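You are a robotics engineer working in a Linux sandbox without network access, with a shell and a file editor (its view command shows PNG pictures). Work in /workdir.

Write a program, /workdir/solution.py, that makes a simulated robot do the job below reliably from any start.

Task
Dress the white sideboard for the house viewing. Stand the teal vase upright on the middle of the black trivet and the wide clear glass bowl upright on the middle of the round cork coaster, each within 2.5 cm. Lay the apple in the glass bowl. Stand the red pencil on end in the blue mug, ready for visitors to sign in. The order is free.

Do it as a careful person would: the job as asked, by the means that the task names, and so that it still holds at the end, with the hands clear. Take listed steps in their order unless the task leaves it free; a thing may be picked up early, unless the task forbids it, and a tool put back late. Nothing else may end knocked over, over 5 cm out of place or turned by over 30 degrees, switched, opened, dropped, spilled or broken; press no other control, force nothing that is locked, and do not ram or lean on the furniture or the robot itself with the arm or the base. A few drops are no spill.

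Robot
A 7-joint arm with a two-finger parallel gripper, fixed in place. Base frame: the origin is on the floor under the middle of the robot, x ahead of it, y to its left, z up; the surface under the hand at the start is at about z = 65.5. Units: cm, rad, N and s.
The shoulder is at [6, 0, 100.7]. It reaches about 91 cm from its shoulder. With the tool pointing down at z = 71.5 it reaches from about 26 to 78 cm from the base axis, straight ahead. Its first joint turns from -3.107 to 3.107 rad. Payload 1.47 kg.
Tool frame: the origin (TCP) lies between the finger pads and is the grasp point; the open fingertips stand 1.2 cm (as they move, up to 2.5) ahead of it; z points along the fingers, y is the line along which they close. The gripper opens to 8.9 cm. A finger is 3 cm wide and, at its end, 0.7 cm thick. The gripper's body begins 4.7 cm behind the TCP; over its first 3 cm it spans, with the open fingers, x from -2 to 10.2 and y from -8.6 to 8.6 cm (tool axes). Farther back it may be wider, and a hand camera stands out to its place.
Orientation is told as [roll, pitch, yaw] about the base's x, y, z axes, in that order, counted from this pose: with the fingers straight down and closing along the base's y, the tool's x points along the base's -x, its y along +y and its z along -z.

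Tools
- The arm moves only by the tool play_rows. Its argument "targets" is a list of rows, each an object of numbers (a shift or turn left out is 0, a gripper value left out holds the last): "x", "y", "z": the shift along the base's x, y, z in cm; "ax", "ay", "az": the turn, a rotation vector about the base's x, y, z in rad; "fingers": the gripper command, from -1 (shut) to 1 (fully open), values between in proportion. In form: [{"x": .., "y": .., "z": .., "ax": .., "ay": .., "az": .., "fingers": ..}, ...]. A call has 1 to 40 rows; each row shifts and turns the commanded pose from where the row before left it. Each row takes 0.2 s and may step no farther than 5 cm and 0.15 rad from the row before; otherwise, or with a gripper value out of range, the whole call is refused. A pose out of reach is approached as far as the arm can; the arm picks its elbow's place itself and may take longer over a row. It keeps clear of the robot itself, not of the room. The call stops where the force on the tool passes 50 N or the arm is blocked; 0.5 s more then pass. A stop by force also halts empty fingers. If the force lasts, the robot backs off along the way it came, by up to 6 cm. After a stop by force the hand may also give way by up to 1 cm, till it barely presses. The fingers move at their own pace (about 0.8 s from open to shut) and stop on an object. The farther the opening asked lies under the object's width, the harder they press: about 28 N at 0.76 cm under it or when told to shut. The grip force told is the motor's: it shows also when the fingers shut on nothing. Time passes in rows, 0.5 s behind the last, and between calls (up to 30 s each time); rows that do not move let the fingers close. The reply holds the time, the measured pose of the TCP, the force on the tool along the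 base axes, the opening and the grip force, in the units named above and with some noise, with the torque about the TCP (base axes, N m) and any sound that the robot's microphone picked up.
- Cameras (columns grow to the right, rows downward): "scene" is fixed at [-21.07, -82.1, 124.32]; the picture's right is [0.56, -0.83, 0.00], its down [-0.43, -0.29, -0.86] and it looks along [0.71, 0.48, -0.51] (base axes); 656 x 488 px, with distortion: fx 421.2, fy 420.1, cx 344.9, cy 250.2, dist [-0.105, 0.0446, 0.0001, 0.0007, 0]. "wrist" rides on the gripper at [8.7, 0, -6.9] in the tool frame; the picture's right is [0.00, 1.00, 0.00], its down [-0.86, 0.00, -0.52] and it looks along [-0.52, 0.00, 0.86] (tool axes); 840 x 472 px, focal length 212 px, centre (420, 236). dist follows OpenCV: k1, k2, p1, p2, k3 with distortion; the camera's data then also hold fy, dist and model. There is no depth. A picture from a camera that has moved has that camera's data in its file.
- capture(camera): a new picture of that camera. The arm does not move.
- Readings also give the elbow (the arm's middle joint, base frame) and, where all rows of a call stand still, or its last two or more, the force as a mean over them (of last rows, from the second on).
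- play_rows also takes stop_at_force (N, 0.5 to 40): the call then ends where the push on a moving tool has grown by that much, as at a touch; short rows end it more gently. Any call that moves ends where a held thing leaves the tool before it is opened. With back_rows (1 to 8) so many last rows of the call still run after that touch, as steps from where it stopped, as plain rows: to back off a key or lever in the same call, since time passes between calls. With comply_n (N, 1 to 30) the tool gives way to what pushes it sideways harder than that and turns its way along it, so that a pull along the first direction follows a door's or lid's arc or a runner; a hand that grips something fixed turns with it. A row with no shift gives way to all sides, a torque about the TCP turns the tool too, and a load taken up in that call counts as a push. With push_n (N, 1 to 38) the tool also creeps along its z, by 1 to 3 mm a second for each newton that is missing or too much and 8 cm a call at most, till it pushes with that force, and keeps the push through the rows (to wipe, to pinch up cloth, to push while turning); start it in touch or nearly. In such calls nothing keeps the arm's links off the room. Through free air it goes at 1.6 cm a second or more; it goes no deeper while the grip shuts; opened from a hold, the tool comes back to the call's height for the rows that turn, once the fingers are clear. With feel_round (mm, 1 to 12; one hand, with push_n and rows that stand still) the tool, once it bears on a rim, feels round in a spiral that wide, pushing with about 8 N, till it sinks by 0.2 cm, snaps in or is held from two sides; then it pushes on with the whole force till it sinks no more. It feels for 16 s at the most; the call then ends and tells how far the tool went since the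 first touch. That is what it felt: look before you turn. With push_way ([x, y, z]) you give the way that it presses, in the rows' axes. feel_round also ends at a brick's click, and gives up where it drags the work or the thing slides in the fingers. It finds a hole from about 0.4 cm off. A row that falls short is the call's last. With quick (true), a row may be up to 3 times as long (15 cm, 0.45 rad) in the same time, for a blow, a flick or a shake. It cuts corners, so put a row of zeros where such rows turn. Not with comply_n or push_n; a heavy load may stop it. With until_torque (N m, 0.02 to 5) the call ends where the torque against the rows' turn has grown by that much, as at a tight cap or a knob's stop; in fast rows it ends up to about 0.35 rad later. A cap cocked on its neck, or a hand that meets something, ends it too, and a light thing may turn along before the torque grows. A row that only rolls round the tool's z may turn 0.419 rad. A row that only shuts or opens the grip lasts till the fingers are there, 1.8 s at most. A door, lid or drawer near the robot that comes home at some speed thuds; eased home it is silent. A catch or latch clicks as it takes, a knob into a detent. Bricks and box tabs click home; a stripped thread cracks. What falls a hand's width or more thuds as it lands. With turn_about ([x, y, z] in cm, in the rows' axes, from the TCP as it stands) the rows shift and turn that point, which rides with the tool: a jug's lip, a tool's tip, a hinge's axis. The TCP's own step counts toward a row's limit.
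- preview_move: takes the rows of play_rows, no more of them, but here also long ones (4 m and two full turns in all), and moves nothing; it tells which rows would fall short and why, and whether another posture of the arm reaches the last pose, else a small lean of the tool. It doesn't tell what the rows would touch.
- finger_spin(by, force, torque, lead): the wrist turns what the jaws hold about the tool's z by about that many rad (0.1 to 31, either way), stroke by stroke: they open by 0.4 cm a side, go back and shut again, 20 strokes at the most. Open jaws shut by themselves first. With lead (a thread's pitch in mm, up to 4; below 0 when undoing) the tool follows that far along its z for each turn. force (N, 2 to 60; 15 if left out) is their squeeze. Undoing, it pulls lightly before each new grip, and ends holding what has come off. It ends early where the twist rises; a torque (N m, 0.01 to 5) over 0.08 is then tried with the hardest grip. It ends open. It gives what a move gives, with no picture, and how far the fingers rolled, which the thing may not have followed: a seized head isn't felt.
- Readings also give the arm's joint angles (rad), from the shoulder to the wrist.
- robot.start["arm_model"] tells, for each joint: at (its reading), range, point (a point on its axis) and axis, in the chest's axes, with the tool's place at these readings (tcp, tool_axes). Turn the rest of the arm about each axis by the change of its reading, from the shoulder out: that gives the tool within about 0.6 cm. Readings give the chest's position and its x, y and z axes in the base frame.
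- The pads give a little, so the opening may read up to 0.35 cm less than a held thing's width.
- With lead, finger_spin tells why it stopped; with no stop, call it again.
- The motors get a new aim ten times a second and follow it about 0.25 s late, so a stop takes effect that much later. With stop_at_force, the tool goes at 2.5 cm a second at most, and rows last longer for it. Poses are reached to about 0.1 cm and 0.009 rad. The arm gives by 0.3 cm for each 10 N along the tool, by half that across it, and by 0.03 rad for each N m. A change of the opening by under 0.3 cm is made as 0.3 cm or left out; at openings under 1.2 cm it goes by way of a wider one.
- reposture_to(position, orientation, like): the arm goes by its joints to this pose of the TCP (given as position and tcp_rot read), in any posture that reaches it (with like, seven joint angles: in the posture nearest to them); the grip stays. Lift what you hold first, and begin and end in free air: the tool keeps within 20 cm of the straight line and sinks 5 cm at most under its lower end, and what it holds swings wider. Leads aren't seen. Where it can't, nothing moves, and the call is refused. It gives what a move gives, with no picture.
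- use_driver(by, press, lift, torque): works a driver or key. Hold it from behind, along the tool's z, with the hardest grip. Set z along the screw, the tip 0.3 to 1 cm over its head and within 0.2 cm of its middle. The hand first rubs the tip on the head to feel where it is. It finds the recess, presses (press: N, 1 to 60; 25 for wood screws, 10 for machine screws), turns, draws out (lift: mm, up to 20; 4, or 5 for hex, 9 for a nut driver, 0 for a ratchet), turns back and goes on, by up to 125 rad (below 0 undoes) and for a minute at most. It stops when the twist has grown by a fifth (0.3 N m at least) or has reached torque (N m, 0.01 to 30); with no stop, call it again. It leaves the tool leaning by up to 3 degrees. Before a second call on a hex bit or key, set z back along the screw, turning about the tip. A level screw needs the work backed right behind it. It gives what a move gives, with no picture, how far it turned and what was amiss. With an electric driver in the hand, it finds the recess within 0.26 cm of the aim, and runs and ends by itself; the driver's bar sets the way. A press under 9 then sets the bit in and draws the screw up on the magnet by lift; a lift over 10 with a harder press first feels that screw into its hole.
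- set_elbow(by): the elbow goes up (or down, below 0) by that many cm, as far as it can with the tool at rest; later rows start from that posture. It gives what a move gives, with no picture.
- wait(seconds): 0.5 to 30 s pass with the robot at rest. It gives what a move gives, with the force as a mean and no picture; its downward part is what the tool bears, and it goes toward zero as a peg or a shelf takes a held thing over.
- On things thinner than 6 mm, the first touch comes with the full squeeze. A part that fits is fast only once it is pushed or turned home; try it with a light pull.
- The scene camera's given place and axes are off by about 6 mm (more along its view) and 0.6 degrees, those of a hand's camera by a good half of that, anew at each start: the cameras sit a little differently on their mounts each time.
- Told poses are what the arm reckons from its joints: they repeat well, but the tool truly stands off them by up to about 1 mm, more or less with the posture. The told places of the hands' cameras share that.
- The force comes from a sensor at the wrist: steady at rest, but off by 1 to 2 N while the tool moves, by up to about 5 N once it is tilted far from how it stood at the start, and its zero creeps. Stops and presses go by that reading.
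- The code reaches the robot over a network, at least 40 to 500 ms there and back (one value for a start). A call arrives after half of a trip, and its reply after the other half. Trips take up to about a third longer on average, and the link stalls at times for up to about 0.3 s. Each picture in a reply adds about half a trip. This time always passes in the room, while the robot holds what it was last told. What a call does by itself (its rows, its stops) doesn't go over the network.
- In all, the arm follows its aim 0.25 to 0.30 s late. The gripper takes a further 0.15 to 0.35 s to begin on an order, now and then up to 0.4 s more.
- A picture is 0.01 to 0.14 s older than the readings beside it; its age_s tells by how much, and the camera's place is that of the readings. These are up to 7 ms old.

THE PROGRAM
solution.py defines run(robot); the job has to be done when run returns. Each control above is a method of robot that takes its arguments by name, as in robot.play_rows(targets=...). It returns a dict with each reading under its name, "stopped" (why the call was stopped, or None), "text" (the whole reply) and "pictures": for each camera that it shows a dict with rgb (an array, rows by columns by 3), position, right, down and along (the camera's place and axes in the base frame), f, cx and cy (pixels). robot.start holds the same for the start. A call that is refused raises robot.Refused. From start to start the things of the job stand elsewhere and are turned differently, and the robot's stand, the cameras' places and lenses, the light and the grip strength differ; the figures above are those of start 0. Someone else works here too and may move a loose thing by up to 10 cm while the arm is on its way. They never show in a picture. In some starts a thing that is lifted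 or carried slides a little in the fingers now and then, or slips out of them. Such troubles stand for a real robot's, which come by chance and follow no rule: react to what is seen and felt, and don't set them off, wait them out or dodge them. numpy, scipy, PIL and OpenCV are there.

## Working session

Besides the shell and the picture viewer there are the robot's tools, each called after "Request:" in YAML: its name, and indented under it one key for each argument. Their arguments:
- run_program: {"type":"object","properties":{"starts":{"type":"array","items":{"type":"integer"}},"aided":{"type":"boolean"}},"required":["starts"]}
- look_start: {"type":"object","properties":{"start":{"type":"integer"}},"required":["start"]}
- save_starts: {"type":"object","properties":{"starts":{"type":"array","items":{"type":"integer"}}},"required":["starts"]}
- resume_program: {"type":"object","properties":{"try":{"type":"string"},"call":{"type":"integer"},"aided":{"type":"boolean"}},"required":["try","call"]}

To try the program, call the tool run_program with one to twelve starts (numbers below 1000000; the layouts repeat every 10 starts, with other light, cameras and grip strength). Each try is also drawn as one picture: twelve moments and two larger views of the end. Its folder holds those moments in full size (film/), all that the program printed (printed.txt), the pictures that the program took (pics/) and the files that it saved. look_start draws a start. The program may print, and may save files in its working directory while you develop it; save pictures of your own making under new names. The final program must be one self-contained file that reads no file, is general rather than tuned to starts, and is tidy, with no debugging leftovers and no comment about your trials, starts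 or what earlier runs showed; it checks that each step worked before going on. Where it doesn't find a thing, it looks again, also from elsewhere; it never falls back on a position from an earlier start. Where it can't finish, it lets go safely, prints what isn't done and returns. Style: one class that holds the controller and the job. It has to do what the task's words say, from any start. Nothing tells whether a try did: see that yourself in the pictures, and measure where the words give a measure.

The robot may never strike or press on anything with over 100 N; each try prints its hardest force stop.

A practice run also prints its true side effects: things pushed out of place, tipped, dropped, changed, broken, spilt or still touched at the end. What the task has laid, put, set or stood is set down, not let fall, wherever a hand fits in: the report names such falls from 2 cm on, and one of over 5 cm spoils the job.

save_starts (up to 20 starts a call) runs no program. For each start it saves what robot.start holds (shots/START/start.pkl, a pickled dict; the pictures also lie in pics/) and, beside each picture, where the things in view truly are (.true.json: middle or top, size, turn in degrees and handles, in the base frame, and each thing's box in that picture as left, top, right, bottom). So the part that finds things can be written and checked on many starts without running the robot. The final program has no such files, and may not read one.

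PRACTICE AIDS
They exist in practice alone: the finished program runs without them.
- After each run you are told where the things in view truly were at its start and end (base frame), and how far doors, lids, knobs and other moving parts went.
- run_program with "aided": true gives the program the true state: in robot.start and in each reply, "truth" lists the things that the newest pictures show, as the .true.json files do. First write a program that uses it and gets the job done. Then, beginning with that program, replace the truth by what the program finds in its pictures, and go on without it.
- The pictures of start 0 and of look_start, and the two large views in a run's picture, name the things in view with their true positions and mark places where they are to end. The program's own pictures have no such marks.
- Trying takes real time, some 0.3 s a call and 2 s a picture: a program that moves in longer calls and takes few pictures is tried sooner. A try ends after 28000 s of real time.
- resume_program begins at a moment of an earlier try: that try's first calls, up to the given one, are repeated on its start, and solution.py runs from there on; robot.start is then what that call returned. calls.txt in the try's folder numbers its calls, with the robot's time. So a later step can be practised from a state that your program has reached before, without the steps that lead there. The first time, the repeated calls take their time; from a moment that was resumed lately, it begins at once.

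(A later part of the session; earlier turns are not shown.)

```bash
cd /workdir; cat > kin.py <<'E'
import numpy as np
from scipy.spatial.transform import Rotation as Rot
class Kin:
    def __init__(s,start):
        m=start['arm_model']; s.at=np.array(m['at']); s.rng=np.array(m['range'])
        s.ch=np.array(start['chest position'])
        s.pt=np.array(m['point'])+s.ch; s.ax=np.array(m['axis']); s.ax/=np.linalg.norm(s.ax,axis=1)[:,None]
        s.tcp=np.array(m['tcp'])+s.ch; s.R=np.array(m['tool_axes']).T
    def fk(s,q):
        R=np.eye(3);t=np.zeros(3);P=[];A=[]
        for i in range(7):
            P.append(R@s.pt[i]+t);A.append(R@s.ax[i])
            Ri=Rot.from_rotvec(s.ax[i]*(q[i]-s.at[i])).as_matrix()
            t=t+R@(s.pt[i]-Ri@s.pt[i]);R=R@Ri
        return R@s.tcp+t,R@s.R,np.array(P),np.array(A)
E
python3 -c "
import pickle,numpy as np
from kin import *
np.set_printoptions(precision=2,suppress=True,linewidth=200)
for s in range(20):
    d=pickle.load(open(f'shots/{s}/start.pkl','rb'))
    k=Kin(d)
    p,R,P,A=k.fk(np.zeros(7))
    print(s,d['chest position'],d['joint angles'],d['elbow'],d['gripper_width'],P[0],p)
    if s==0: print(P,A,R)
    w=d['pictures']['wrist']; Rt=k.R
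    print('    ',Rt.T@(w['position']-d['position']),Rt.T@w['along'],w['rgb'].shape,w['f'],w['cx'],w['cy'],w.get('dist'), d['pictures']['scene']['model'],d['pictures']['scene']['dist'])
"
```

```text
0 [-0.0, 0.02, 100.71] [-1.742, -0.757, 1.047, 2.0, 0.639, 1.581, 2.306] [13.59, 17.2, 123.81] 8.88 [  6.     0.02 100.71] [ -4.09   0.03 188.94]
[[  6.     0.02 100.71]
 [  6.     0.02 100.71]
 [  6.     0.03 130.01]
 [ 11.25   0.03 130.01]
 [  3.5    0.03 164.27]
 [  3.5    0.03 164.27]
 [ -4.1    0.03 173.96]] [[ 0.  0.  1.]
 [-0.  1.  0.]
 [ 0.  0.  1.]
 [ 0.  1.  0.]
 [ 0. -0.  1.]
 [ 0.  1.  0.]
 [ 0. -0.  1.]] [[-1. -0.  0.]
 [ 0. -1. -0.]
 [ 0. -0.  1.]]
     [ 8.56  0.03 -6.98] [-0.52  0.    0.86] (472, 840, 3) 212.2 420.0 236.0 None radial [-0.1   0.04  0.    0.    0.  ]
1 [0.01, 0.01, 100.7] [1.121, 0.0, 0.021, 1.836, 0.0, 1.304, -2.0] [8.22, 4.79, 129.99] 8.87 [  6.01   0.01 100.7 ] [ -4.08   0.01 188.94]
     [ 8.76  0.02 -6.95] [-0.52  0.    0.86] (472, 840, 3) 212.2 420.0 236.0 None radial [-0.1   0.04  0.    0.    0.  ]
2 [0.0, -0.01, 100.71] [1.44, 1.08, -2.007, 2.155, 0.927, 1.621, 2.299] [14.0, 24.01, 116.5] 8.88 [  6.    -0.01 100.71] [ -4.09  -0.02 188.93]
     [ 8.62 -0.1  -6.96] [-0.52 -0.    0.86] (472, 840, 3) 212.2 420.0 236.0 None radial [-0.1   0.04  0.    0.    0.  ]
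3 [0.0, -0.01, 100.7] [1.157, -0.501, 0.007, 2.316, 0.003, 1.325, -1.979] [2.21, -8.6, 128.9] 8.88 [  6.    -0.01 100.7 ] [ -4.12  -0.01 188.93]
     [ 8.6   0.12 -6.95] [-0.52  0.    0.86] (472, 840, 3) 212.2 420.0 236.0 None radial [-0.1   0.04  0.    0.    0.  ]
4 [-0.0, -0.01, 100.7] [0.733, 0.038, 0.031, 1.854, -0.002, 1.251, -2.377] [10.62, 4.4, 129.8] 8.88 [  6.    -0.01 100.7 ] [ -4.1   -0.01 188.93]
     [ 8.73  0.1  -6.96] [-0.52 -0.    0.86] (472, 840, 3) 212.2 420.0 236.0 None radial [-0.1   0.04  0.    0.    0.  ]
5 [-0.01, -0.02, 100.72] [1.105, -0.567, -0.548, 2.393, -0.298, 1.262, -2.416] [3.12, -11.88, 127.8] 8.88 [  5.99  -0.02 100.72] [ -4.11  -0.02 188.95]
     [ 8.59 -0.08 -6.95] [-0.52  0.    0.86] (472, 840, 3) 212.2 420.0 236.0 None radial [-0.1   0.04  0.    0.    0.  ]
6 [-0.01, -0.0, 100.69] [-0.803, -0.201, 0.328, 2.012, 0.066, 1.319, 2.646] [6.6, 1.88, 130.4] 8.9 [  5.99   0.   100.69] [ -4.12  -0.01 188.91]
     [ 8.74 -0.11 -6.97] [-0.52  0.    0.86] (472, 840, 3) 212.2 420.0 236.0 None radial [-0.1   0.04  0.    0.    0.  ]
7 [0.01, -0.01, 100.71] [1.196, -0.639, -0.614, 2.232, -0.353, 1.461, -2.421] [3.71, -14.08, 126.79] 8.89 [  6.01  -0.01 100.71] [ -4.09   0.   188.95]
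     [ 8.75 -0.05 -6.98] [-0.52 -0.    0.86] (472, 840, 3) 212.2 420.0 236.0 None radial [-0.1   0.04  0.    0.    0.  ]
8 [-0.01, 0.02, 100.7] [1.194, -0.604, -0.744, 2.239, -0.401, 1.386, -2.52] [4.39, -13.81, 127.0] 8.88 [  5.99   0.02 100.7 ] [ -4.13   0.02 188.93]
     [ 8.78 -0.12 -6.94] [-0.52 -0.    0.86] (472, 840, 3) 212.2 420.0 236.0 None radial [-0.1   0.04  0.    0.    0.  ]
9 [0.01, 0.01, 100.7] [1.48, -0.747, -0.895, 2.086, -0.559, 1.58, -2.407] [8.52, -17.81, 124.41] 8.87 [  6.01   0.01 100.7 ] [ -4.08   0.   188.92]
     [ 8.79  0.02 -6.96] [-0.52 -0.    0.86] (472, 840, 3) 212.2 420.0 236.0 None radial [-0.1   0.04  0.    0.    0.  ]
10 [0.0, 0.0, 100.71] [-1.271, 0.04, 0.508, 1.714, -0.019, 1.393, 2.381] [10.11, -4.69, 129.8] 8.89 [  6.     0.   100.71] [ -4.11   0.01 188.93]
     [ 8.65  0.11 -6.98] [-0.52 -0.    0.86] (472, 840, 3) 212.2 420.0 236.0 None radial [-0.1   0.04  0.    0.    0.  ]
11 [0.01, 0.0, 100.7] [0.965, -0.173, 0.005, 2.032, 0.0, 1.283, -2.171] [5.99, 0.1, 130.49] 8.88 [  6.01   0.   100.7 ] [ -4.1   -0.   188.93]
     [ 8.61 -0.07 -6.96] [-0.52  0.    0.86] (472, 840, 3) 212.2 420.0 236.0 None radial [-0.1   0.04  0.    0.    0.  ]
12 [0.01, 0.0, 100.71] [1.986, -0.815, -1.388, 2.011, -0.813, 1.398, -2.281] [19.09, -16.8, 121.51] 8.88 [  6.01   0.   100.71] [ -4.09   0.01 188.94]
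     [ 8.57 -0.07 -6.95] [-0.52 -0.    0.86] (472, 840, 3) 212.2 420.0 236.0 None radial [-0.1   0.04  0.    0.    0.  ]
13 [-0.0, -0.0, 100.7] [1.449, 0.11, 0.009, 1.81, -0.002, 1.223, -1.682] [7.0, 8.4, 129.2] 8.88 [  6.    0.  100.7] [ -4.1    0.01 188.93]
     [ 8.77 -0.05 -6.96] [-0.52  0.    0.86] (472, 840, 3) 212.2 420.0 236.0 None radial [-0.1   0.04  0.    0.    0.  ]
14 [-0.0, -0.01, 100.72] [0.801, -0.145, 0.003, 2.189, -0.002, 1.098, -2.337] [6.72, 0.7, 130.53] 8.89 [  6.    -0.01 100.72] [ -4.1   -0.01 188.96]
     [ 8.62 -0.1  -6.94] [-0.52 -0.    0.86] (472, 840, 3) 212.2 420.0 236.0 None radial [-0.1   0.04  0.    0.    0.  ]
15 [0.01, 0.01, 100.7] [1.789, 0.065, 0.003, 1.686, 0.0, 1.391, -1.349] [4.4, 7.0, 129.6] 8.9 [  6.01   0.01 100.7 ] [ -4.09   0.01 188.93]
     [ 8.67  0.1  -6.97] [-0.52 -0.    0.86] (472, 840, 3) 212.2 420.0 236.0 None radial [-0.1   0.04  0.    0.    0.  ]
16 [0.01, -0.0, 100.7] [0.436, 0.021, 0.11, 1.923, -0.002, 1.196, -2.597] [11.09, 3.0, 129.89] 8.88 [  6.01   0.   100.7 ] [ -4.1    0.01 188.93]
     [ 8.72  0.08 -6.97] [-0.52  0.    0.86] (472, 840, 3) 212.2 420.0 236.0 None radial [-0.1   0.04  0.    0.    0.  ]
17 [0.0, -0.02, 100.69] [1.576, -0.649, -1.096, 2.063, -0.572, 1.436, -2.478] [10.72, -15.79, 125.5] 8.89 [  6.    -0.02 100.69] [ -4.1   -0.02 188.92]
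     [ 8.74 -0.09 -6.95] [-0.52 -0.    0.86] (472, 840, 3) 212.2 420.0 236.0 None radial [-0.1   0.04  0.    0.    0.  ]
18 [-0.0, -0.02, 100.7] [1.089, -0.506, -0.016, 2.354, -0.005, 1.292, -2.063] [1.59, -8.5, 128.91] 8.88 [  6.    -0.02 100.7 ] [ -4.1   -0.01 188.94]
     [ 8.61 -0.13 -6.96] [-0.52 -0.    0.86] (472, 840, 3) 212.2 420.0 236.0 None radial [-0.1   0.04  0.    0.    0.  ]
19 [0.01, -0.01, 100.71] [0.524, -0.091, 0.003, 2.084, 0.0, 1.148, -2.616] [8.2, 1.3, 130.4] 8.88 [  6.01  -0.01 100.71] [ -4.07  -0.02 188.95]
     [ 8.75 -0.03 -6.95] [-0.52 -0.    0.86] (472, 840, 3) 212.2 420.0 236.0 None radial [-0.1   0.04  0.    0.    0.  ]
```

```bash
cd /workdir; cat > solution.py <<'E'
import numpy as np, pickle, time
from scipy.spatial.transform import Rotation as Rot
R0=np.diag([-1.,1.,-1.])
def rot_of(r): return Rot.from_euler('xyz',r['tcp_rot']).as_matrix()@R0
def ori(yaw,tilt=0,tdir=0):
    return Rot.from_rotvec(tilt*np.array([np.sin(tdir),-np.cos(tdir),0])).as_matrix()@Rot.from_euler('z',yaw).as_matrix()@R0
def run(robot):
    log=[]
    r=robot.start
    print([k for k in dir(robot) if not k.startswith('_')])
    print(r.keys(), r['truth'] if 'truth' in r else None)
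    st={'p':np.array(r['position']),'R':rot_of(r)}
    def rows_to(p,R,step=4.0,ang=0.12):
        d=np.array(p)-st['p']; rv=Rot.from_matrix(R@st['R'].T).as_rotvec()
        n=int(max(np.ceil(np.linalg.norm(d)/step),np.ceil(np.linalg.norm(rv)/ang),1))
        return [dict(x=d[0]/n,y=d[1]/n,z=d[2]/n,ax=rv[0]/n,ay=rv[1]/n,az=rv[2]/n)]*n
    def go(p,R,show=False,**k):
        rows=rows_to(p,R)
        pv=robot.preview_move(targets=rows)
        print('PREVIEW',{a:b for a,b in pv.items() if a!='pictures'})
        t=time.time()
        r=robot.play_rows(targets=rows,**k)
        st['p']=np.array(p,float);st['R']=R
        print('GO',p,len(rows),'real',round(time.time()-t,2),'err',np.round(np.array(r['position'])-p,2),np.round(Rot.from_matrix(rot_of(r)@R.T).as_rotvec(),3),r['joint angles'],r['elbow'],r['stopped'],r['time_s'],r['ft_force'],list(r['pictures']))
        if show: print(r['text']); print(r.keys())
        log.append({k:v for k,v in r.items()})
        return r
    go([42,0,112],ori(0),True)
    t=time.time(); r=robot.capture(camera='wrist'); print(time.time()-t, r['text'], r.keys()); log.append(dict(r))
    go([42,30,105],ori(0))
    go([42,30,90],ori(0))
    go([50,30,90],ori(0.6))
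    go([60,30,92],ori(0.6,0.5,0.6))
    go([45,20,100],ori(1.5))
    go([45,20,100],ori(3.0))
    go([60,30,95],ori(3.6,0.5,0.5))
    go([45,0,105],ori(3.14))
    go([45,-20,100],ori(2.7))
    r=robot.set_elbow(by=-5); print(r['text'])
    go([45,-10,100],ori(2.7))
    r=robot.wait(seconds=1); print(r['text'])
    r=robot.play_rows(targets=[dict(fingers=-1)]); print(r['text']); log.append(dict(r))
    r=robot.play_rows(targets=[dict(fingers=0)]); print(r['text']); log.append(dict(r))
    pickle.dump(log,open('log.pkl','wb'))
E
```

```text
(no output)
```

Request:
run_program:
  starts: [2]
  aided: true

```text
start 2: the program ran to its end; ended at 44 s after 27 calls; force stops 0; side effects: none; picture: runs/002_start2/film.png
truly, at the start (base frame, cm): teal vase middle [66.8, -30.4, 76.0], turned -156.0 degrees; trivet top [46.8, -28.5, 67.3], turned 82.0 degrees; glass candle bowl middle [32.2, 42.8, 69.5], turned 75.0 degrees; coaster top [62.3, 35.3, 66.1], turned -20.0 degrees; apple middle [39.5, 28.5, 68.8], turned 18.0 degrees; pencil middle [42.2, 16.1, 65.9], turned -144.0 degrees; mug middle [62.9, -12.4, 70.2], turned -96.0 degrees; lid middle [49.0, -4.6, 77.9], turned 180.0 degrees; candle tin middle [49.0, -4.6, 71.9], turned 180.0 degrees; trivet middle [46.8, -28.5, 66.4], turned 82.0 degrees
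truly, at the end (base frame, cm): teal vase middle [66.8, -30.4, 76.0], turned -156.0 degrees; trivet top [46.8, -28.5, 67.3], turned 82.0 degrees; glass candle bowl middle [32.2, 42.8, 69.5], turned 75.0 degrees; coaster top [62.3, 35.3, 66.1], turned -20.0 degrees; apple middle [39.5, 28.5, 68.8], turned 18.0 degrees; pencil middle [42.2, 16.1, 65.9], turned -144.0 degrees; mug middle [62.9, -12.4, 70.2], turned -96.0 degrees; lid middle [49.0, -4.6, 77.9], turned 180.0 degrees; candle tin middle [49.0, -4.6, 71.9], turned 180.0 degrees; trivet middle [46.8, -28.5, 66.4], turned 82.0 degrees
truly, parts that move: white sideboard upper dining drawer slides from 0 (shut) to 320 (open) mm: 0 at the start, 0 to 0 on the way, 0 at the end
l', 'centre': [32.2, 42.8, 69.5], 'size': [11.9, 11.6, 8.0], 'yaw': 75.0, 'tilt': 0, 'foot_top_z': [65.5, 73.5]}, {'name': 'coaster', 'top': [62.3, 35.3, 66.1], 'size': [8.0, 8.0], 'yaw': -20.0}, {'name': 'apple', 'centre': [39.5, 28.5, 68.8], 'size': [7.5, 7.5, 6.5], 'yaw': 18.0, 'tilt': 0, 'foot_top_z': [65.5, 72.0]}, {'name': 'pencil', 'centre': [42.2, 16.1, 65.9], 'size': [17.2, 0.8, 0.8], 'yaw': -144.0, 'tilt': 0, 'foot_top_z': [65.5, 66.3]}, {'name': 'mug', 'centre': [62.9, -12.4, 70.2], 'size': [11.6, 7.8, 9.5], 'yaw': -96.0, 'tilt': 0, 'foot_top_z': [65.5, 75.0], 'handles': [[62.4, -17.7, 71.0]]}, {'name': 'lid', 'centre': [49.0, -4.6, 77.9], 'size': [10.7, 10.5, 1.5], 'yaw': 180.0, 'tilt': 0, 'foot_top_z': [77.1, 78.6]}, {'name': 'trivet', 'centre': [46.8, -28.5, 66.4], 'size': [18.0, 18.0, 1.8], 'yaw': 82.0, 'tilt': 0, 'foot_top_z': [65.5, 67.3]}, {'name': 'candle tin', 'centre': [49.0, -4.6, 71.9], 'size': [12.4, 12.4, 12.8], 'yaw': 180.0, 'tilt': 0, 'foot_top_z': [65.5, 78.3]}]}
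GO [45, -10, 100] 3 real 2.45 err [-0.09  0.    0.04] [0.001 0.002 0.002] [1.22, 1.127, -2.053, 2.112, 0.939, 1.71, -0.607] [19.1, 22.3, 115.51] None 37.4 [-0.2, 0.2, -0.1] []
time_s: 39.4
position: [44.91, -9.99, 100.04]
tcp_rot: [0.0, -0.002, 2.702]
ft_force: [-0.2, 0.1, -0.1]
mean force: [-0.24, 0.22, -0.21]
wrist_torque: [-0.02, -0.02, 0.01]
gripper_width: 8.88
grasp_force: 0.0
joint angles: [1.22, 1.127, -2.053, 2.112, 0.939, 1.71, -0.607]
elbow: [19.1, 22.3, 115.51]
chest position: [0.0, -0.01, 100.71]
chest axes: [[1.0, 0.0, 0.0], [0.0, 1.0, 0.0], [0.0, 0.0, 1.0]]
time_s: 42.0
position: [44.91, -9.99, 100.04]
tcp_rot: [0.0, -0.002, 2.702]
ft_force: [-0.4, 0.3, -0.2]
mean force: [-0.24, 0.23, -0.23]
wrist_torque: [-0.05, -0.05, 0.0]
gripper_width: 0.0
grasp_force: 21.0
joint angles: [1.22, 1.127, -2.053, 2.112, 0.939, 1.71, -0.607]
elbow: [19.1, 22.3, 115.51]
joints allow a turn about the tool's z of: [3.84, -2.967]
chest position: [0.0, -0.01, 100.71]
chest axes: [[1.0, 0.0, 0.0], [0.0, 1.0, 0.0], [0.0, 0.0, 1.0]]
time_s: 44.1
position: [44.91, -9.99, 100.04]
tcp_rot: [0.0, -0.002, 2.702]
ft_force: [-0.4, 0.4, 0.0]
mean force: [-0.24, 0.23, -0.2]
wrist_torque: [-0.06, -0.05, 0.0]
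gripper_width: 4.48
grasp_force: 0.1
joint angles: [1.22, 1.127, -2.053, 2.112, 0.939, 1.71, -0.607]
elbow: [19.1, 22.3, 115.51]
joints allow a turn about the tool's z of: [3.84, -2.967]
chest position: [0.0, -0.01, 100.71]
chest axes: [[1.0, 0.0, 0.0], [0.0, 1.0, 0.0], [0.0, 0.0, 1.0]]
```

```bash
cd /workdir; ls runs/002_start2 runs/002_start2/*/; cut -c1-420 runs/002_start2/printed.txt | head -70; head -8 runs/002_start2/calls.txt | cut -c1-200
```

```text
runs/002_start2:
calls.txt
film
film.png
log.pkl
pics
printed.txt
solution.py

runs/002_start2/film/:
00_0s.png
01_7s.png
02_7s.png
03_12s.png
04_19s.png
05_19s.png
06_26s.png
07_26s.png
08_33s.png
09_39s.png
10_39s.png
11_44s.png

runs/002_start2/pics/:
000_scene.json
000_scene.png
000_wrist.json
000_wrist.png
003_wrist.json
003_wrist.png
['Refused', 'start']
dict_keys(['stopped', 'text', 'time_s', 'position', 'tcp_rot', 'ft_force', 'wrist_torque', 'gripper_width', 'grasp_force', 'joint angles', 'elbow', 'chest position', 'chest axes', 'truth', 'pictures', 'arm_model']) [{'name': 'teal vase', 'centre': [66.8, -30.4, 76.0], 'size': [10.9, 10.6, 21.0], 'yaw': -156.0, 'tilt': 0, 'foot_top_z': [65.5, 86.5]}, {'name': 'trivet', 'top': [46.8, -28.5, 67.3], 'size': [12.2, 12.2],
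PREVIEW {'stopped': None, 'text': 'every row is in reach', 'every row is in reach': '', 'truth': [{'name': 'teal vase', 'centre': [66.8, -30.4, 76.0], 'size': [10.9, 10.6, 21.0], 'yaw': -156.0, 'tilt': 0, 'foot_top_z': [65.5, 86.5]}, {'name': 'trivet', 'top': [46.8, -28.5, 67.3], 'size': [12.2, 12.2], 'yaw': 82.0}, {'name': 'glass candle bowl', 'centre': [32.2, 42.8, 69.5], 'size': [11.9, 11.6, 8.0], 'yaw': 75.0, 'ti
GO [42, 0, 112] 4 real 1.9 err [-0.05 -0.05  0.  ] [-0.002 -0.002 -0.002] [1.515, 1.004, -2.293, 1.909, 0.74, 1.923, 2.372] [11.19, 22.57, 119.4] None 2.1 [0.3, -0.1, 0.0] []
time_s: 2.1
position: [41.95, -0.05, 112.0]
tcp_rot: [-0.002, -0.002, -0.002]
ft_force: [0.3, -0.1, 0.0]
wrist_torque: [0.01, 0.05, 0.0]
gripper_width: 8.88
grasp_force: 0.1
joint angles: [1.515, 1.004, -2.293, 1.909, 0.74, 1.923, 2.372]
elbow: [11.19, 22.57, 119.4]
joints allow a turn about the tool's z of: [1.222, -6.109]
chest position: [0.0, -0.01, 100.71]
chest axes: [[1.0, 0.0, 0.0], [0.0, 1.0, 0.0], [0.0, 0.0, 1.0]]
dict_keys(['stopped', 'text', 'time_s', 'position', 'tcp_rot', 'ft_force', 'wrist_torque', 'gripper_width', 'grasp_force', 'joint angles', 'elbow', "joints allow a turn about the tool's z of", 'chest position', 'chest axes', 'truth', 'pictures'])
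1.4315345287322998 taken dict_keys(['stopped', 'text', 'taken', 'truth', 'pictures'])
PREVIEW {'stopped': None, 'text': 'every row is in reach', 'every row is in reach': '', 'truth': [{'name': 'teal vase', 'centre': [66.8, -30.4, 76.0], 'size': [10.9, 10.6, 21.0], 'yaw': -156.0, 'tilt': 0, 'foot_top_z': [65.5, 86.5]}, {'name': 'trivet', 'top': [46.8, -28.5, 67.3], 'size': [12.2, 12.2], 'yaw': 82.0}, {'name': 'glass candle bowl', 'centre': [32.2, 42.8, 69.5], 'size': [11.9, 11.6, 8.0], 'yaw': 75.0, 'ti
GO [42, 30, 105] 8 real 2.08 err [ 0.04 -0.05 -0.02] [ 0.     0.    -0.002] [1.789, 1.278, -2.112, 1.735, 1.15, 2.026, 3.018] [4.51, 27.59, 111.78] None 6.7 [0.3, 0.0, 0.2] []
PREVIEW {'stopped': None, 'text': 'every row is in reach', 'every row is in reach': '', 'truth': [{'name': 'teal vase', 'centre': [66.8, -30.4, 76.0], 'size': [10.9, 10.6, 21.0], 'yaw': -156.0, 'tilt': 0, 'foot_top_z': [65.5, 86.5]}, {'name': 'trivet', 'top': [46.8, -28.5, 67.3], 'size': [12.2, 12.2], 'yaw': 82.0}, {'name': 'glass candle bowl', 'centre': [32.2, 42.8, 69.5], 'size': [11.9, 11.6, 8.0], 'yaw': 75.0, 'ti
GO [42, 30, 90] 4 real 1.67 err [ 0.02 -0.01  0.  ] [-0.002  0.    -0.002] [1.901, 1.525, -1.908, 2.033, 1.372, 1.85, 2.976] [1.22, 29.19, 103.81] None 9.8 [0.2, 0.0, 0.1] []
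PREVIEW {'stopped': None, 'text': 'every row is in reach', 'every row is in reach': '', 'truth': [{'name': 'teal vase', 'centre': [66.8, -30.4, 76.0], 'size': [10.9, 10.6, 21.0], 'yaw': -156.0, 'tilt': 0, 'foot_top_z': [65.5, 86.5]}, {'name': 'trivet', 'top': [46.8, -28.5, 67.3], 'size': [12.2, 12.2], 'yaw': 82.0}, {'name': 'glass candle bowl', 'centre': [32.2, 42.8, 69.5], 'size': [11.9, 11.6, 8.0], 'yaw': 75.0, 'ti
GO [50, 30, 90] 5 real 1.33 err [-0.04  0.04  0.  ] [-0.004  0.003  0.002] [1.655, 1.44, -1.826, 1.78, 1.381, 1.792, 2.377] [8.61, 29.21, 105.9] None 12.4 [-0.2, 0.2, -0.3] []
PREVIEW {'stopped': None, 'text': 'every row is in reach', 'every row is in reach': '', 'truth': [{'name': 'teal vase', 'centre': [66.8, -30.4, 76.0], 'size': [10.9, 10.6, 21.0], 'yaw': -156.0, 'tilt': 0, 'foot_top_z': [65.5, 86.5]}, {'name': 'trivet', 'top': [46.8, -28.5, 67.3], 'size': [12.2, 12.2], 'yaw': 82.0}, {'name': 'glass candle bowl', 'centre': [32.2, 42.8, 69.5], 'size': [11.9, 11.6, 8.0], 'yaw': 75.0, 'ti
GO [60, 30, 92] 5 real 1.59 err [-0.04  0.   -0.11] [-0.     0.003  0.005] [1.637, 1.47, -1.778, 1.932, 1.796, 1.424, 2.22] [9.19, 29.29, 104.81] None 15.7 [0.0, 0.4, -0.6] []
PREVIEW {'stopped': None, 'text': 'every row is in reach', 'every row is in reach': '', 'truth': [{'name': 'teal vase', 'centre': [66.8, -30.4, 76.0], 'size': [10.9, 10.6, 21.0], 'yaw': -156.0, 'tilt': 0, 'foot_top_z': [65.5, 86.5]}, {'name': 'trivet', 'top': [46.8, -28.5, 67.3], 'size': [12.2, 12.2], 'yaw': 82.0}, {'name': 'glass candle bowl', 'centre': [32.2, 42.8, 69.5], 'size': [11.9, 11.6, 8.0], 'yaw': 75.0, 'ti
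GO [45, 20, 100] 9 real 1.52 err [-0.1  -0.02 -0.06] [ 0.003 -0.     0.001] [1.724, 1.325, -2.066, 1.976, 1.129, 1.908, 1.251] [6.28, 28.21, 110.23] None 19.1 [-0.7, 0.4, 0.3] []
PREVIEW {'stopped': None, 'text': 'every row is in reach', 'every row is in reach': '', 'truth': [{'name': 'teal vase', 'centre': [66.8, -30.4, 76.0], 'size': [10.9, 10.6, 21.0], 'yaw': -156.0, 'tilt': 0, 'foot_top_z': [65.5, 86.5]}, {'name': 'trivet', 'top': [46.8, -28.5, 67.3], 'size': [12.2, 12.2], 'yaw': 82.0}, {'name': 'glass candle bowl', 'centre': [32.2, 42.8, 69.5], 'size': [11.9, 11.6, 8.0], 'yaw': 75.0, 'ti
GO [45, 20, 100] 13 real 4.02 err [-0.05 -0.04 -0.07] [ 0.002 -0.     0.   ] [1.848, 1.093, -1.97, 1.998, 0.97, 1.696, -0.147] [3.8, 25.4, 116.0] None 23.1 [-0.3, 0.1, 0.0] []
PREVIEW {'stopped': None, 'text': 'every row is in reach', 'every row is in reach': '', 'truth': [{'name': 'teal vase', 'centre': [66.8, -30.4, 76.0], 'size': [10.9, 10.6, 21.0], 'yaw': -156.0, 'tilt': 0, 'foot_top_z': [65.5, 86.5]}, {'name': 'trivet', 'top': [46.8, -28.5, 67.3], 'size': [12.2, 12.2], 'yaw': 82.0}, {'name': 'glass candle bowl', 'centre': [32.2, 42.8, 69.5], 'size': [11.9, 11.6, 8.0], 'yaw': 75.0, 'ti
GO [60, 30, 95] 7 real 2.77 err [-0.09  0.01 -0.04] [-0.004  0.002  0.001] [1.7, 1.157, -1.656, 1.901, 1.496, 1.147, -0.75] [7.81, 27.12, 112.9] None 26.0 [-0.2, -0.5, -0.4] []
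PREVIEW {'stopped': None, 'text': 'every row is in reach', 'every row is in reach': '', 'truth': [{'name': 'teal vase', 'centre': [66.8, -30.4, 76.0], 'size': [10.9, 10.6, 21.0], 'yaw': -156.0, 'tilt': 0, 'foot_top_z': [65.5, 86.5]}, {'name': 'trivet', 'top': [46.8, -28.5, 67.3], 'size': [12.2, 12.2], 'yaw': 82.0}, {'name': 'glass candle bowl', 'centre': [32.2, 42.8, 69.5], 'size': [11.9, 11.6, 8.0], 'yaw': 75.0, 'ti
GO [45, 0, 105] 9 real 2.1 err [-0.09 -0.01 -0.06] [ 0.003 -0.004  0.001] [1.592, 0.944, -2.136, 2.053, 0.764, 1.684, -0.698] [10.0, 22.2, 120.09] None 29.3 [0.0, 0.2, 0.0] []
PREVIEW {'stopped': None, 'text': 'every row is in reach', 'every row is in reach': '', 'truth': [{'name': 'teal vase', 'centre': [66.8, -30.4, 76.0], 'size': [10.9, 10.6, 21.0], 'yaw': -156.0, 'tilt': 0, 'foot_top_z': [65.5, 86.5]}, {'name': 'trivet', 'top': [46.8, -28.5, 67.3], 'size': [12.2, 12.2], 'yaw': 82.0}, {'name': 'glass candle bowl', 'centre': [32.2, 42.8, 69.5], 'size': [11.9, 11.6, 8.0], 'yaw': 75.0, 'ti
GO [45, -20, 100] 6 real 1.92 err [-0.09  0.11  0.01] [0.001 0.002 0.002] [1.058, 0.787, -1.904, 2.03, 0.737, 1.466, -0.625] [19.89, 14.61, 122.6] None 32.9 [-0.2, 0.3, -0.4] []
time_s: 34.4
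position: [44.92, -19.88, 100.03]
tcp_rot: [0.0, -0.002, 2.702]
ft_force: [0.1, 0.2, -0.4]
wrist_torque: [-0.03, 0.01, 0.0]
gripper_width: 8.88
grasp_force: 0.1
joint angles: [0.946, 1.011, -1.948, 2.005, 0.906, 1.63, -0.75]
elbow: [23.89, 16.39, 117.9]
chest position: [0.0, -0.01, 100.71]
chest axes: [[1.0, 0.0, 0.0], [0.0, 1.0, 0.0], [0.0, 0.0, 1.0]]
PREVIEW {'stopped': None, 'text': 'every row is in reach', 'every row is in reach': '', 'truth': [{'name': 'teal vase', 'centre': [66.8, -30.4, 76.0], 'size': [10.9, 10.6, 21.0], 'yaw': -156.0, 'tilt': 0, 'foot_top_z': [65.5, 86.5]}, {'name': 'trivet', 'top': [46.8, -28.5, 67.3], 'size': [12.2, 12.2], 'yaw': 82.0}, {'name': 'glass candle bowl', 'centre': [32.2, 42.8, 69.5], 'size': [11.9, 11.6, 8.0], 'yaw': 75.0, 'ti
GO [45, -10, 100] 3 real 2.45 err [-0.09  0.    0.04] [0.001 0.002 0.002] [1.22, 1.127, -2.053, 2.112, 0.939, 1.71, -0.607] [19.1, 22.3, 115.51] None 37.4 [-0.2, 0.2, -0.1] []
time_s: 39.4
position: [44.91, -9.99, 100.04]
tcp_rot: [0.0, -0.002, 2.702]
ft_force: [-0.2, 0.1, -0.1]
mean force: [-0.24, 0.22, -0.21]
wrist_torque: [-0.02, -0.02, 0.01]
gripper_width: 8.88
grasp_force: 0.0
joint angles: [1.22, 1.127, -2.053, 2.112, 0.939, 1.71, -0.607]
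elbow: [19.1, 22.3, 115.51]
chest position: [0.0, -0.01, 100.71]
chest axes: [[1.0, 0.0, 0.0], [0.0, 1.0, 0.0], [0.0, 0.0, 1.0]]
time_s: 42.0
position: [44.91, -9.99, 100.04]
tcp_rot: [0.0, -0.002, 2.702]
ft_force: [-0.4, 0.3, -0.2]
mean force: [-0.24, 0.23, -0.23]
wrist_torque: [-0.05, -0.05, 0.0]
gripper_width: 0.0
grasp_force: 21.0
joint angles: [1.22, 1.127, -2.053, 2.112, 0.939, 1.71, -0.607]
1 0.3 s preview_move
2 2.1 s play_rows
3 2.6 s capture
4 3.3 s preview_move
5 6.7 s play_rows
6 7.2 s preview_move
7 9.8 s play_rows
8 10.3 s preview_move
```

View /workdir/runs/002_start2/film.png

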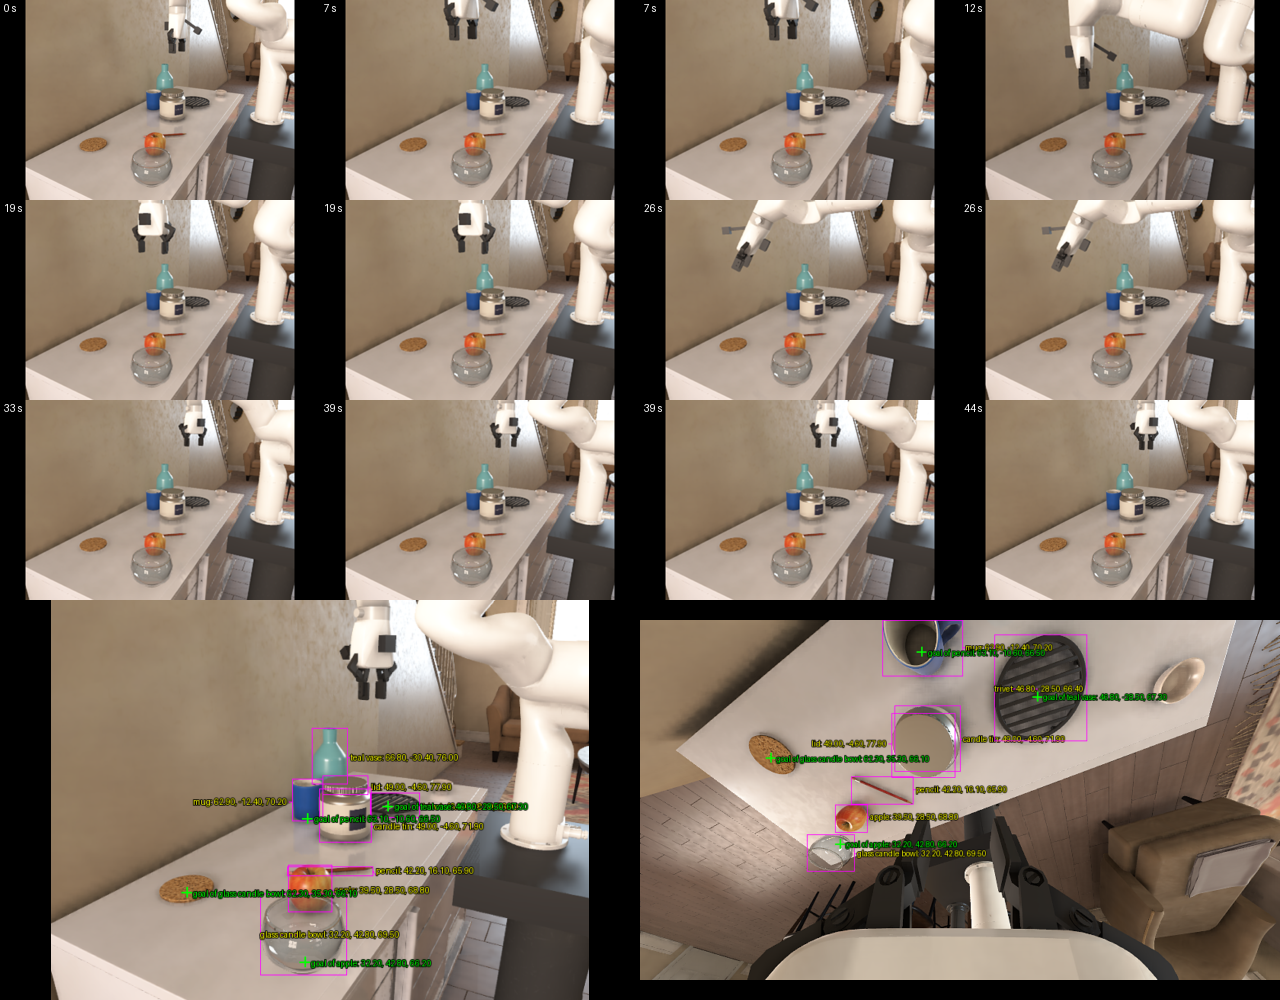

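```bash
cd /workdir; cat > base.py <<'E'
import numpy as np, pickle, time
from scipy.spatial.transform import Rotation as Rot
R0=np.diag([-1.,1.,-1.])
def rot_of(r): return Rot.from_euler('xyz',r['tcp_rot']).as_matrix()@R0
def rpy(R): return [float(v) for v in Rot.from_matrix(R@R0).as_euler('xyz')]
def ori(yaw,tilt=0,tdir=0):
    # yaw: direction of the tool's x (camera side)
    return Rot.from_rotvec(tilt*np.array([np.sin(tdir),-np.cos(tdir),0])).as_matrix()@Rot.from_euler('z',yaw+np.pi).as_matrix()@R0
class Kin:
    def __init__(s,start):
        m=start['arm_model']; s.at=np.array(m['at']); s.rng=np.array(m['range'])
        s.ch=np.array(start['chest position'])
        s.pt=np.array(m['point'])+s.ch; s.ax=np.array(m['axis']); s.ax/=np.linalg.norm(s.ax,axis=1)[:,None]
        s.tcp=np.array(m['tcp'])+s.ch; s.R=np.array(m['tool_axes']).T
    def fk(s,q):
        R=np.eye(3);t=np.zeros(3);P=[];A=[]
        for i in range(7):
            P.append(R@s.pt[i]+t);A.append(R@s.ax[i])
            Ri=Rot.from_rotvec(s.ax[i]*(q[i]-s.at[i])).as_matrix()
            t=t+R@(s.pt[i]-Ri@s.pt[i]);R=R@Ri
        return R@s.tcp+t,R@s.R,np.array(P),np.array(A)
    def ik(s,p,R):
        az=np.arctan2(p[1],p[0]-6); best=None
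        yaw=np.arctan2(R[1,0],R[0,0])
        q=np.array([az,0.3,0,1.6,0,1.2,(az-yaw+np.pi)%(2*np.pi)-np.pi])
        for i in range(100):
            pp,RR,P,A=s.fk(q)
            e=np.r_[(p-pp)/30,Rot.from_matrix(R@RR.T).as_rotvec()]
            J=np.vstack([np.cross(A,pp-P).T/30,A.T]); J[:,2]=0
            d=J.T@np.linalg.solve(J@J.T+1e-4*np.eye(6),e)
            q=q+d*min(1,0.3/max(np.abs(d).max(),1e-9))
        q[6]=(q[6]+np.pi)%(2*np.pi)-np.pi
        return q,np.linalg.norm(e)
E
cat base.py > solution.py; cat >> solution.py <<'E'
def run(robot):
    log=[]; r=robot.start; k=Kin(r); st={'r':r}
    T={t['name']:np.array(t.get('centre',t.get('top'))) for t in r['truth']}
    def go(p,R):
        p=np.array(p,float); q,e=k.ik(p,R)
        try:
            r=robot.reposture_to(position=[float(v) for v in p],orientation=rpy(R),like=[float(v) for v in q])
        except robot.Refused as x:
            print('refused',x,np.round(q,2),e); return
        print('GO',np.round(p,1),'%.3f'%e,np.round(np.array(r['position'])-p,2),np.round(q,2),np.round(r['joint angles']-q,2),r['stopped'],r['time_s'])
        st['r']=r
    def snap(c):
        r=robot.capture(camera=c); log.append((c,dict(st['r'],pictures=None),r['pictures'][c],r['truth']))
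    def grip(f):
        st['r']=robot.play_rows(targets=[dict(fingers=f)]); print(st['r']['gripper_width'])
    sc=r['pictures']['scene']; c=sc['position']; a=sc['along'].copy(); a[2]=0; a/=np.linalg.norm(a)
    p=c+a*42+[0,0,-12]; az=np.arctan2(a[1],a[0]); print(p,az)
    go(p,ori(az+np.pi/2)); snap('scene'); snap('wrist')
    go(p,ori(az)); snap('scene')
    grip(0.68); snap('scene'); snap('wrist')
    grip(-0.1); snap('scene'); snap('wrist')
    grip(-1); snap('scene'); snap('wrist')
    go(p,ori(az+np.pi/2)); snap('scene')
    grip(1)
    for azd in (50,15,-20):
        z=np.radians(azd); go([6+42*np.cos(z),42*np.sin(z),103],ori(z,0.9,z)); snap('wrist')
    for n,back,h,tilt in (('teal vase',24,82,1.4),('mug',14,92,0.9),('candle tin',20,84,1.2),('coaster',8,84,0.7),('glass candle bowl',17,77,1.25),('glass candle bowl',6,86,0.55),('apple',8,82,0.7)):
        t=T[n]; z=np.arctan2(t[1],t[0]-6); d=np.array([np.cos(z),np.sin(z),0])
        pp=t-d*back; pp[2]=98; go(pp,ori(z,tilt,z)); pp[2]=h; go(pp,ori(z,tilt,z)); snap('wrist'); pp[2]=98; go(pp,ori(z,tilt,z))
    pickle.dump(log,open('log.pkl','wb'))
E
```

```text
(no output)
```

Request:
run_program:
  starts: [4]
  aided: true

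```text
start 4: the program ran to its end; ended at 77 s after 51 calls; force stops 0; side effects: none; picture: runs/003_start4/film.png
truly, at the start (base frame, cm): teal vase middle [75.1, -10.6, 76.0], turned 100.0 degrees; trivet top [44.0, -14.4, 67.3], turned 175.0 degrees; glass candle bowl middle [59.4, 58.4, 69.5], turned -127.0 degrees; coaster top [54.7, 41.8, 66.1], turned -47.0 degrees; apple middle [38.6, 54.9, 68.8], turned 155.0 degrees; pencil middle [39.6, 12.8, 65.9], turned -49.0 degrees; mug middle [78.5, 4.3, 70.2], turned -128.0 degrees; lid middle [59.0, 18.4, 77.9], turned 180.0 degrees; coaster middle [54.7, 41.8, 65.8], turned -47.0 degrees; candle tin middle [59.0, 18.4, 71.9], turned 180.0 degrees
truly, at the end (base frame, cm): teal vase middle [75.1, -10.6, 76.0], turned 100.0 degrees; trivet top [44.0, -14.4, 67.3], turned 175.0 degrees; glass candle bowl middle [59.4, 58.4, 69.5], turned -127.0 degrees; coaster top [54.7, 41.8, 66.1], turned -47.0 degrees; apple middle [38.6, 54.9, 68.8], turned 155.0 degrees; pencil middle [39.6, 12.8, 65.9], turned -49.0 degrees; mug middle [78.5, 4.3, 70.2], turned -128.0 degrees; coaster middle [54.7, 41.8, 65.8], turned -47.0 degrees; lid middle [59.0, 18.4, 77.9], turned 180.0 degrees
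truly, parts that move: white sideboard upper lounge drawer slides from 0 (shut) to 320 (open) mm: 0 at the start, 0 to 0 on the way, 0 at the end; white sideboard upper dining drawer slides from 0 (shut) to 320 (open) mm: 0 at the start, 0 to 0 on the way, 0 at the end
   -0.    0.    0.    0.01] None 41.7
GO [64.5  3.5 98. ] 0.000 [ 0.01 -0.01 -0.01] [ 0.06  0.07  0.    2.41  0.   -0.23 -0.  ] [-0.08  0.    0.09 -0.    0.05  0.   -0.05] None 44.2
GO [64.5  3.5 92. ] 0.000 [ 0.04 -0.03  0.09] [ 0.06  0.23  0.    2.43  0.   -0.41 -0.  ] [-0.07 -0.    0.08 -0.    0.05  0.   -0.05] None 45.6
GO [64.5  3.5 98. ] 0.000 [-0.04  0.03 -0.01] [ 0.06  0.07  0.    2.41  0.   -0.23 -0.  ] [-0.07  0.    0.08  0.    0.05 -0.   -0.05] None 47.8
refused it found no way there; nothing moved [ 0.33 -0.49  0.    3.27  0.   -0.83 -0.  ] 2.1443742542010857e-15
refused it found no way there; nothing moved [ 0.33  0.77  0.    3.    0.   -1.82 -0.  ] 2.3830330145796573e-15
refused it found no way there; nothing moved [ 0.33 -0.49  0.    3.27  0.   -0.83 -0.  ] 2.1443742542010857e-15
GO [48.6 36.6 98. ] 0.000 [-0.08  0.05  0.  ] [ 0.71 -0.03  0.    2.37 -0.    0.1   0.  ] [-0.3  -0.    0.3   0.    0.01 -0.   -0.  ] None 52.1
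GO [48.6 36.6 84. ] 0.000 [-0.07 -0.01 -0.01] [ 0.71  0.33  0.    2.43  0.   -0.31 -0.  ] [ 0.05  0.   -0.07  0.   -0.11 -0.01  0.1 ] None 53.8
GO [48.6 36.6 98. ] 0.000 [-0.05  0.    0.01] [ 0.71 -0.03  0.    2.37 -0.    0.1   0.  ] [-0.15 -0.    0.16  0.    0.03 -0.   -0.03] None 56.3
GO [47.9 45.9 98. ] 0.000 [ 0.01  0.09 -0.04] [ 0.83  0.35  0.    2.36 -0.   -0.82 -0.  ] [ 0.02  0.   -0.02 -0.    0.01  0.01  0.  ] None 58.6
GO [47.9 45.9 77. ] 0.000 [0.   0.02 0.01] [ 0.83  1.02  0.    2.1  -0.   -1.22 -0.  ] [-0.  0.  0. -0.  0. -0. -0.] None 60.6
GO [47.9 45.9 98. ] 0.000 [ 0.   -0.06  0.01] [ 0.83  0.35  0.    2.36 -0.   -0.82 -0.  ] [-0.02 -0.    0.03 -0.    0.01  0.   -0.01] None 63.3
GO [55.4 54.  98. ] 0.000 [0.04 0.02 0.  ] [ 0.83  0.54  0.    1.48 -0.    0.57 -0.  ] [-0.  0.  0.  0. -0. -0.  0.] None 66.1
GO [55.4 54.  86. ] 0.000 [-0.   -0.    0.05] [ 0.83  0.7   0.    1.59 -0.    0.3  -0.  ] [-0.01 -0.    0.01  0.   -0.01 -0.    0.01] None 67.6
GO [55.4 54.  98. ] 0.000 [-0.02  0.04  0.07] [ 0.83  0.54  0.    1.48 -0.    0.57 -0.  ] [-0.02 -0.    0.02  0.   -0.02 -0.    0.01] None 69.8
GO [34.5 48.  98. ] 0.000 [-0.08 -0.   -0.06] [ 1.03 -0.04  0.    2.38  0.    0.1  -0.  ] [-0.14 -0.    0.15  0.    0.02  0.   -0.01] None 72.2
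GO [34.5 48.  82. ] 0.000 [-0.03  0.08 -0.08] [ 1.03  0.38  0.    2.43 -0.   -0.37 -0.  ] [-0.01  0.    0.02 -0.    0.02  0.01 -0.02] None 73.9
GO [34.5 48.  98. ] 0.000 [ 0.02 -0.03  0.03] [ 1.03 -0.04  0.    2.38  0.    0.1  -0.  ] [ 0.02  0.   -0.02 -0.   -0.    0.    0.  ] None 76.4
```

```bash
cd /workdir; head -16 runs/003_start4/printed.txt | cut -c1-200; cat > geo.py <<'E'
import numpy as np, cv2
def proj(c,P):
    P=np.asarray(P,float); d=P-c['position']; z=d@c['along']; x=d@c['right']/z; y=d@c['down']/z
    if c.get('dist') is not None:
        k1,k2,p1,p2,k3=c['dist']; r2=x*x+y*y; g=1+k1*r2+k2*r2*r2+k3*r2**3
        x,y=x*g+2*p1*x*y+p2*(r2+2*x*x),y*g+p1*(r2+2*y*y)+2*p2*x*y
    return np.stack([c['cx']+c['f']*x,c['cy']+c.get('fy',c['f'])*y],-1)
def plane(c,o,u,v,ur,vr,s=24,grid=True):
    U,V=np.meshgrid(np.arange(ur[0],ur[1],1/s),np.arange(vr[1],vr[0],-1/s))
    m=proj(c,o+U[...,None]*u+V[...,None]*v).astype(np.float32)
    im=cv2.remap(c['rgb'],m[...,0],m[...,1],cv2.INTER_CUBIC)
    if grid:
        g=im.copy()
        for a in range(int(ur[0]),int(ur[1])+1):
            cv2.line(g,(int((a-ur[0])*s),0),(int((a-ur[0])*s),9999),(255,0,0) if a%5==0 else (0,255,0),1)
        for a in range(int(vr[0]),int(vr[1])+1):
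            cv2.line(g,(0,int((vr[1]-a)*s)),(9999,int((vr[1]-a)*s)),(255,0,0) if a%5==0 else (0,255,0),1)
        im=cv2.addWeighted(im,0.7,g,0.3,0)
    return im
E
python3 -c "
import pickle
from geo import *; from base import *
L=pickle.load(open('runs/003_start4/log.pkl','rb'))
ims=[]
for c,r,p,t in L:
    if c!='scene': continue
    R=rot_of(r); o=np.array(r['position']); u=R[:,0] if abs(R[:,0]@p['right'])>0.7 else R[:,1]
    print(r['gripper_width'],R[:,0]@p['right'],o)
    ims.append(plane(p,o,u,-R[:,2],(-11,13),(-4,22),s=22))
ims.append(ims[0]*0)
cv2.imwrite('viz/a.png',np.vstack([np.hstack(ims[:3]),np.hstack(ims[3:6])])[:,:,::-1])
"
```

```text
[  6.91763938  43.17439104 102.63      ] -0.388653921181208
GO [  6.9  43.2 102.6] 0.000 [-0.05 -0.01 -0.02] [ 1.55 -0.16  0.    2.04  0.    1.26  0.37] [-0.08 -0.    0.08  0.    0.01 -0.   -0.  ] None 4.1
GO [  6.9  43.2 102.6] 0.000 [ 0.    0.03 -0.04] [ 1.55 -0.16  0.    2.04  0.    1.26  1.94] [-0.04  0.    0.04 -0.    0.    0.   -0.01] None 8.5
7.48
4.0
0.0
GO [  6.9  43.2 102.6] 0.000 [-0.02  0.05 -0.04] [ 1.55 -0.16  0.    2.04  0.    1.26  0.37] [ 0. -0.  0.  0. -0. -0.  0.] None 21.6
8.88
GO [ 33.   32.2 103. ] 0.000 [-0.03  0.02 -0.02] [ 0.87 -0.67  0.    2.89  0.    0.02 -0.  ] [ 0.    0.    0.    0.    0.01 -0.   -0.01] None 27.0
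GO [ 46.6  10.9 103. ] 0.000 [-0.02 -0.03  0.  ] [ 0.26 -0.67  0.    2.89 -0.    0.02  0.  ] [ 0.01 -0.   -0.02  0.   -0.03 -0.01  0.02] None 29.7
GO [ 45.5 -14.4 103. ] 0.000 [-0.05 -0.01  0.06] [-0.35 -0.67  0.    2.89 -0.    0.02  0.  ] [ 0.01 -0.   -0.03  0.   -0.08  0.    0.05] None 32.3
GO [51.4 -7.  98. ] 0.000 [ 0.03 -0.03 -0.03] [-0.15  0.19  0.    2.9   0.   -1.35 -0.  ] [-1.12  0.28  1.2  -0.01  0.11 -0.01 -0.45] None 35.8
GO [51.4 -7.  82. ] 0.000 [-0.04 -0.01 -0.06] [-0.15  0.96  0.    2.6   0.   -1.82 -0.  ] [-1.12  0.59  0.92  0.07 -0.41  0.24 -1.27] None 38.2
GO [51.4 -7.  98. ] 0.000 [0.03 0.04 0.06] [-0.15  0.19  0.    2.9   0.   -1.35 -0.  ] [ 0.01 -0.   -0.   -0.    0.    0.    0.01] None 41.7
GO [64.5  3.5 98. ] 0.000 [ 0.01 -0.01 -0.01] [ 0.06  0.07  0.    2.41  0.   -0.23 -0.  ] [-0.08  0.    0.09 -0.    0.05  0.   -0.05] None 44.2
GO [64.5  3.5 92. ] 0.000 [ 0.04 -0.03  0.09] [ 0.06  0.23  0.    2.43  0.   -0.41 -0.  ] [-0.07 -0.    0.08 -0.    0.05  0.   -0.05] None 45.6
8.88 -0.9999954811974273 [  6.87  43.16 102.61]
8.88 -0.0031215148452494613 [  6.92  43.2  102.59]
7.48 -0.004121506825865554 [  6.92  43.2  102.59]
4.0 -0.004121506825865554 [  6.92  43.2  102.59]
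0.0 -0.004121506825865554 [  6.92  43.2  102.59]
0.0 -0.9999974391743361 [  6.9   43.22 102.59]
```

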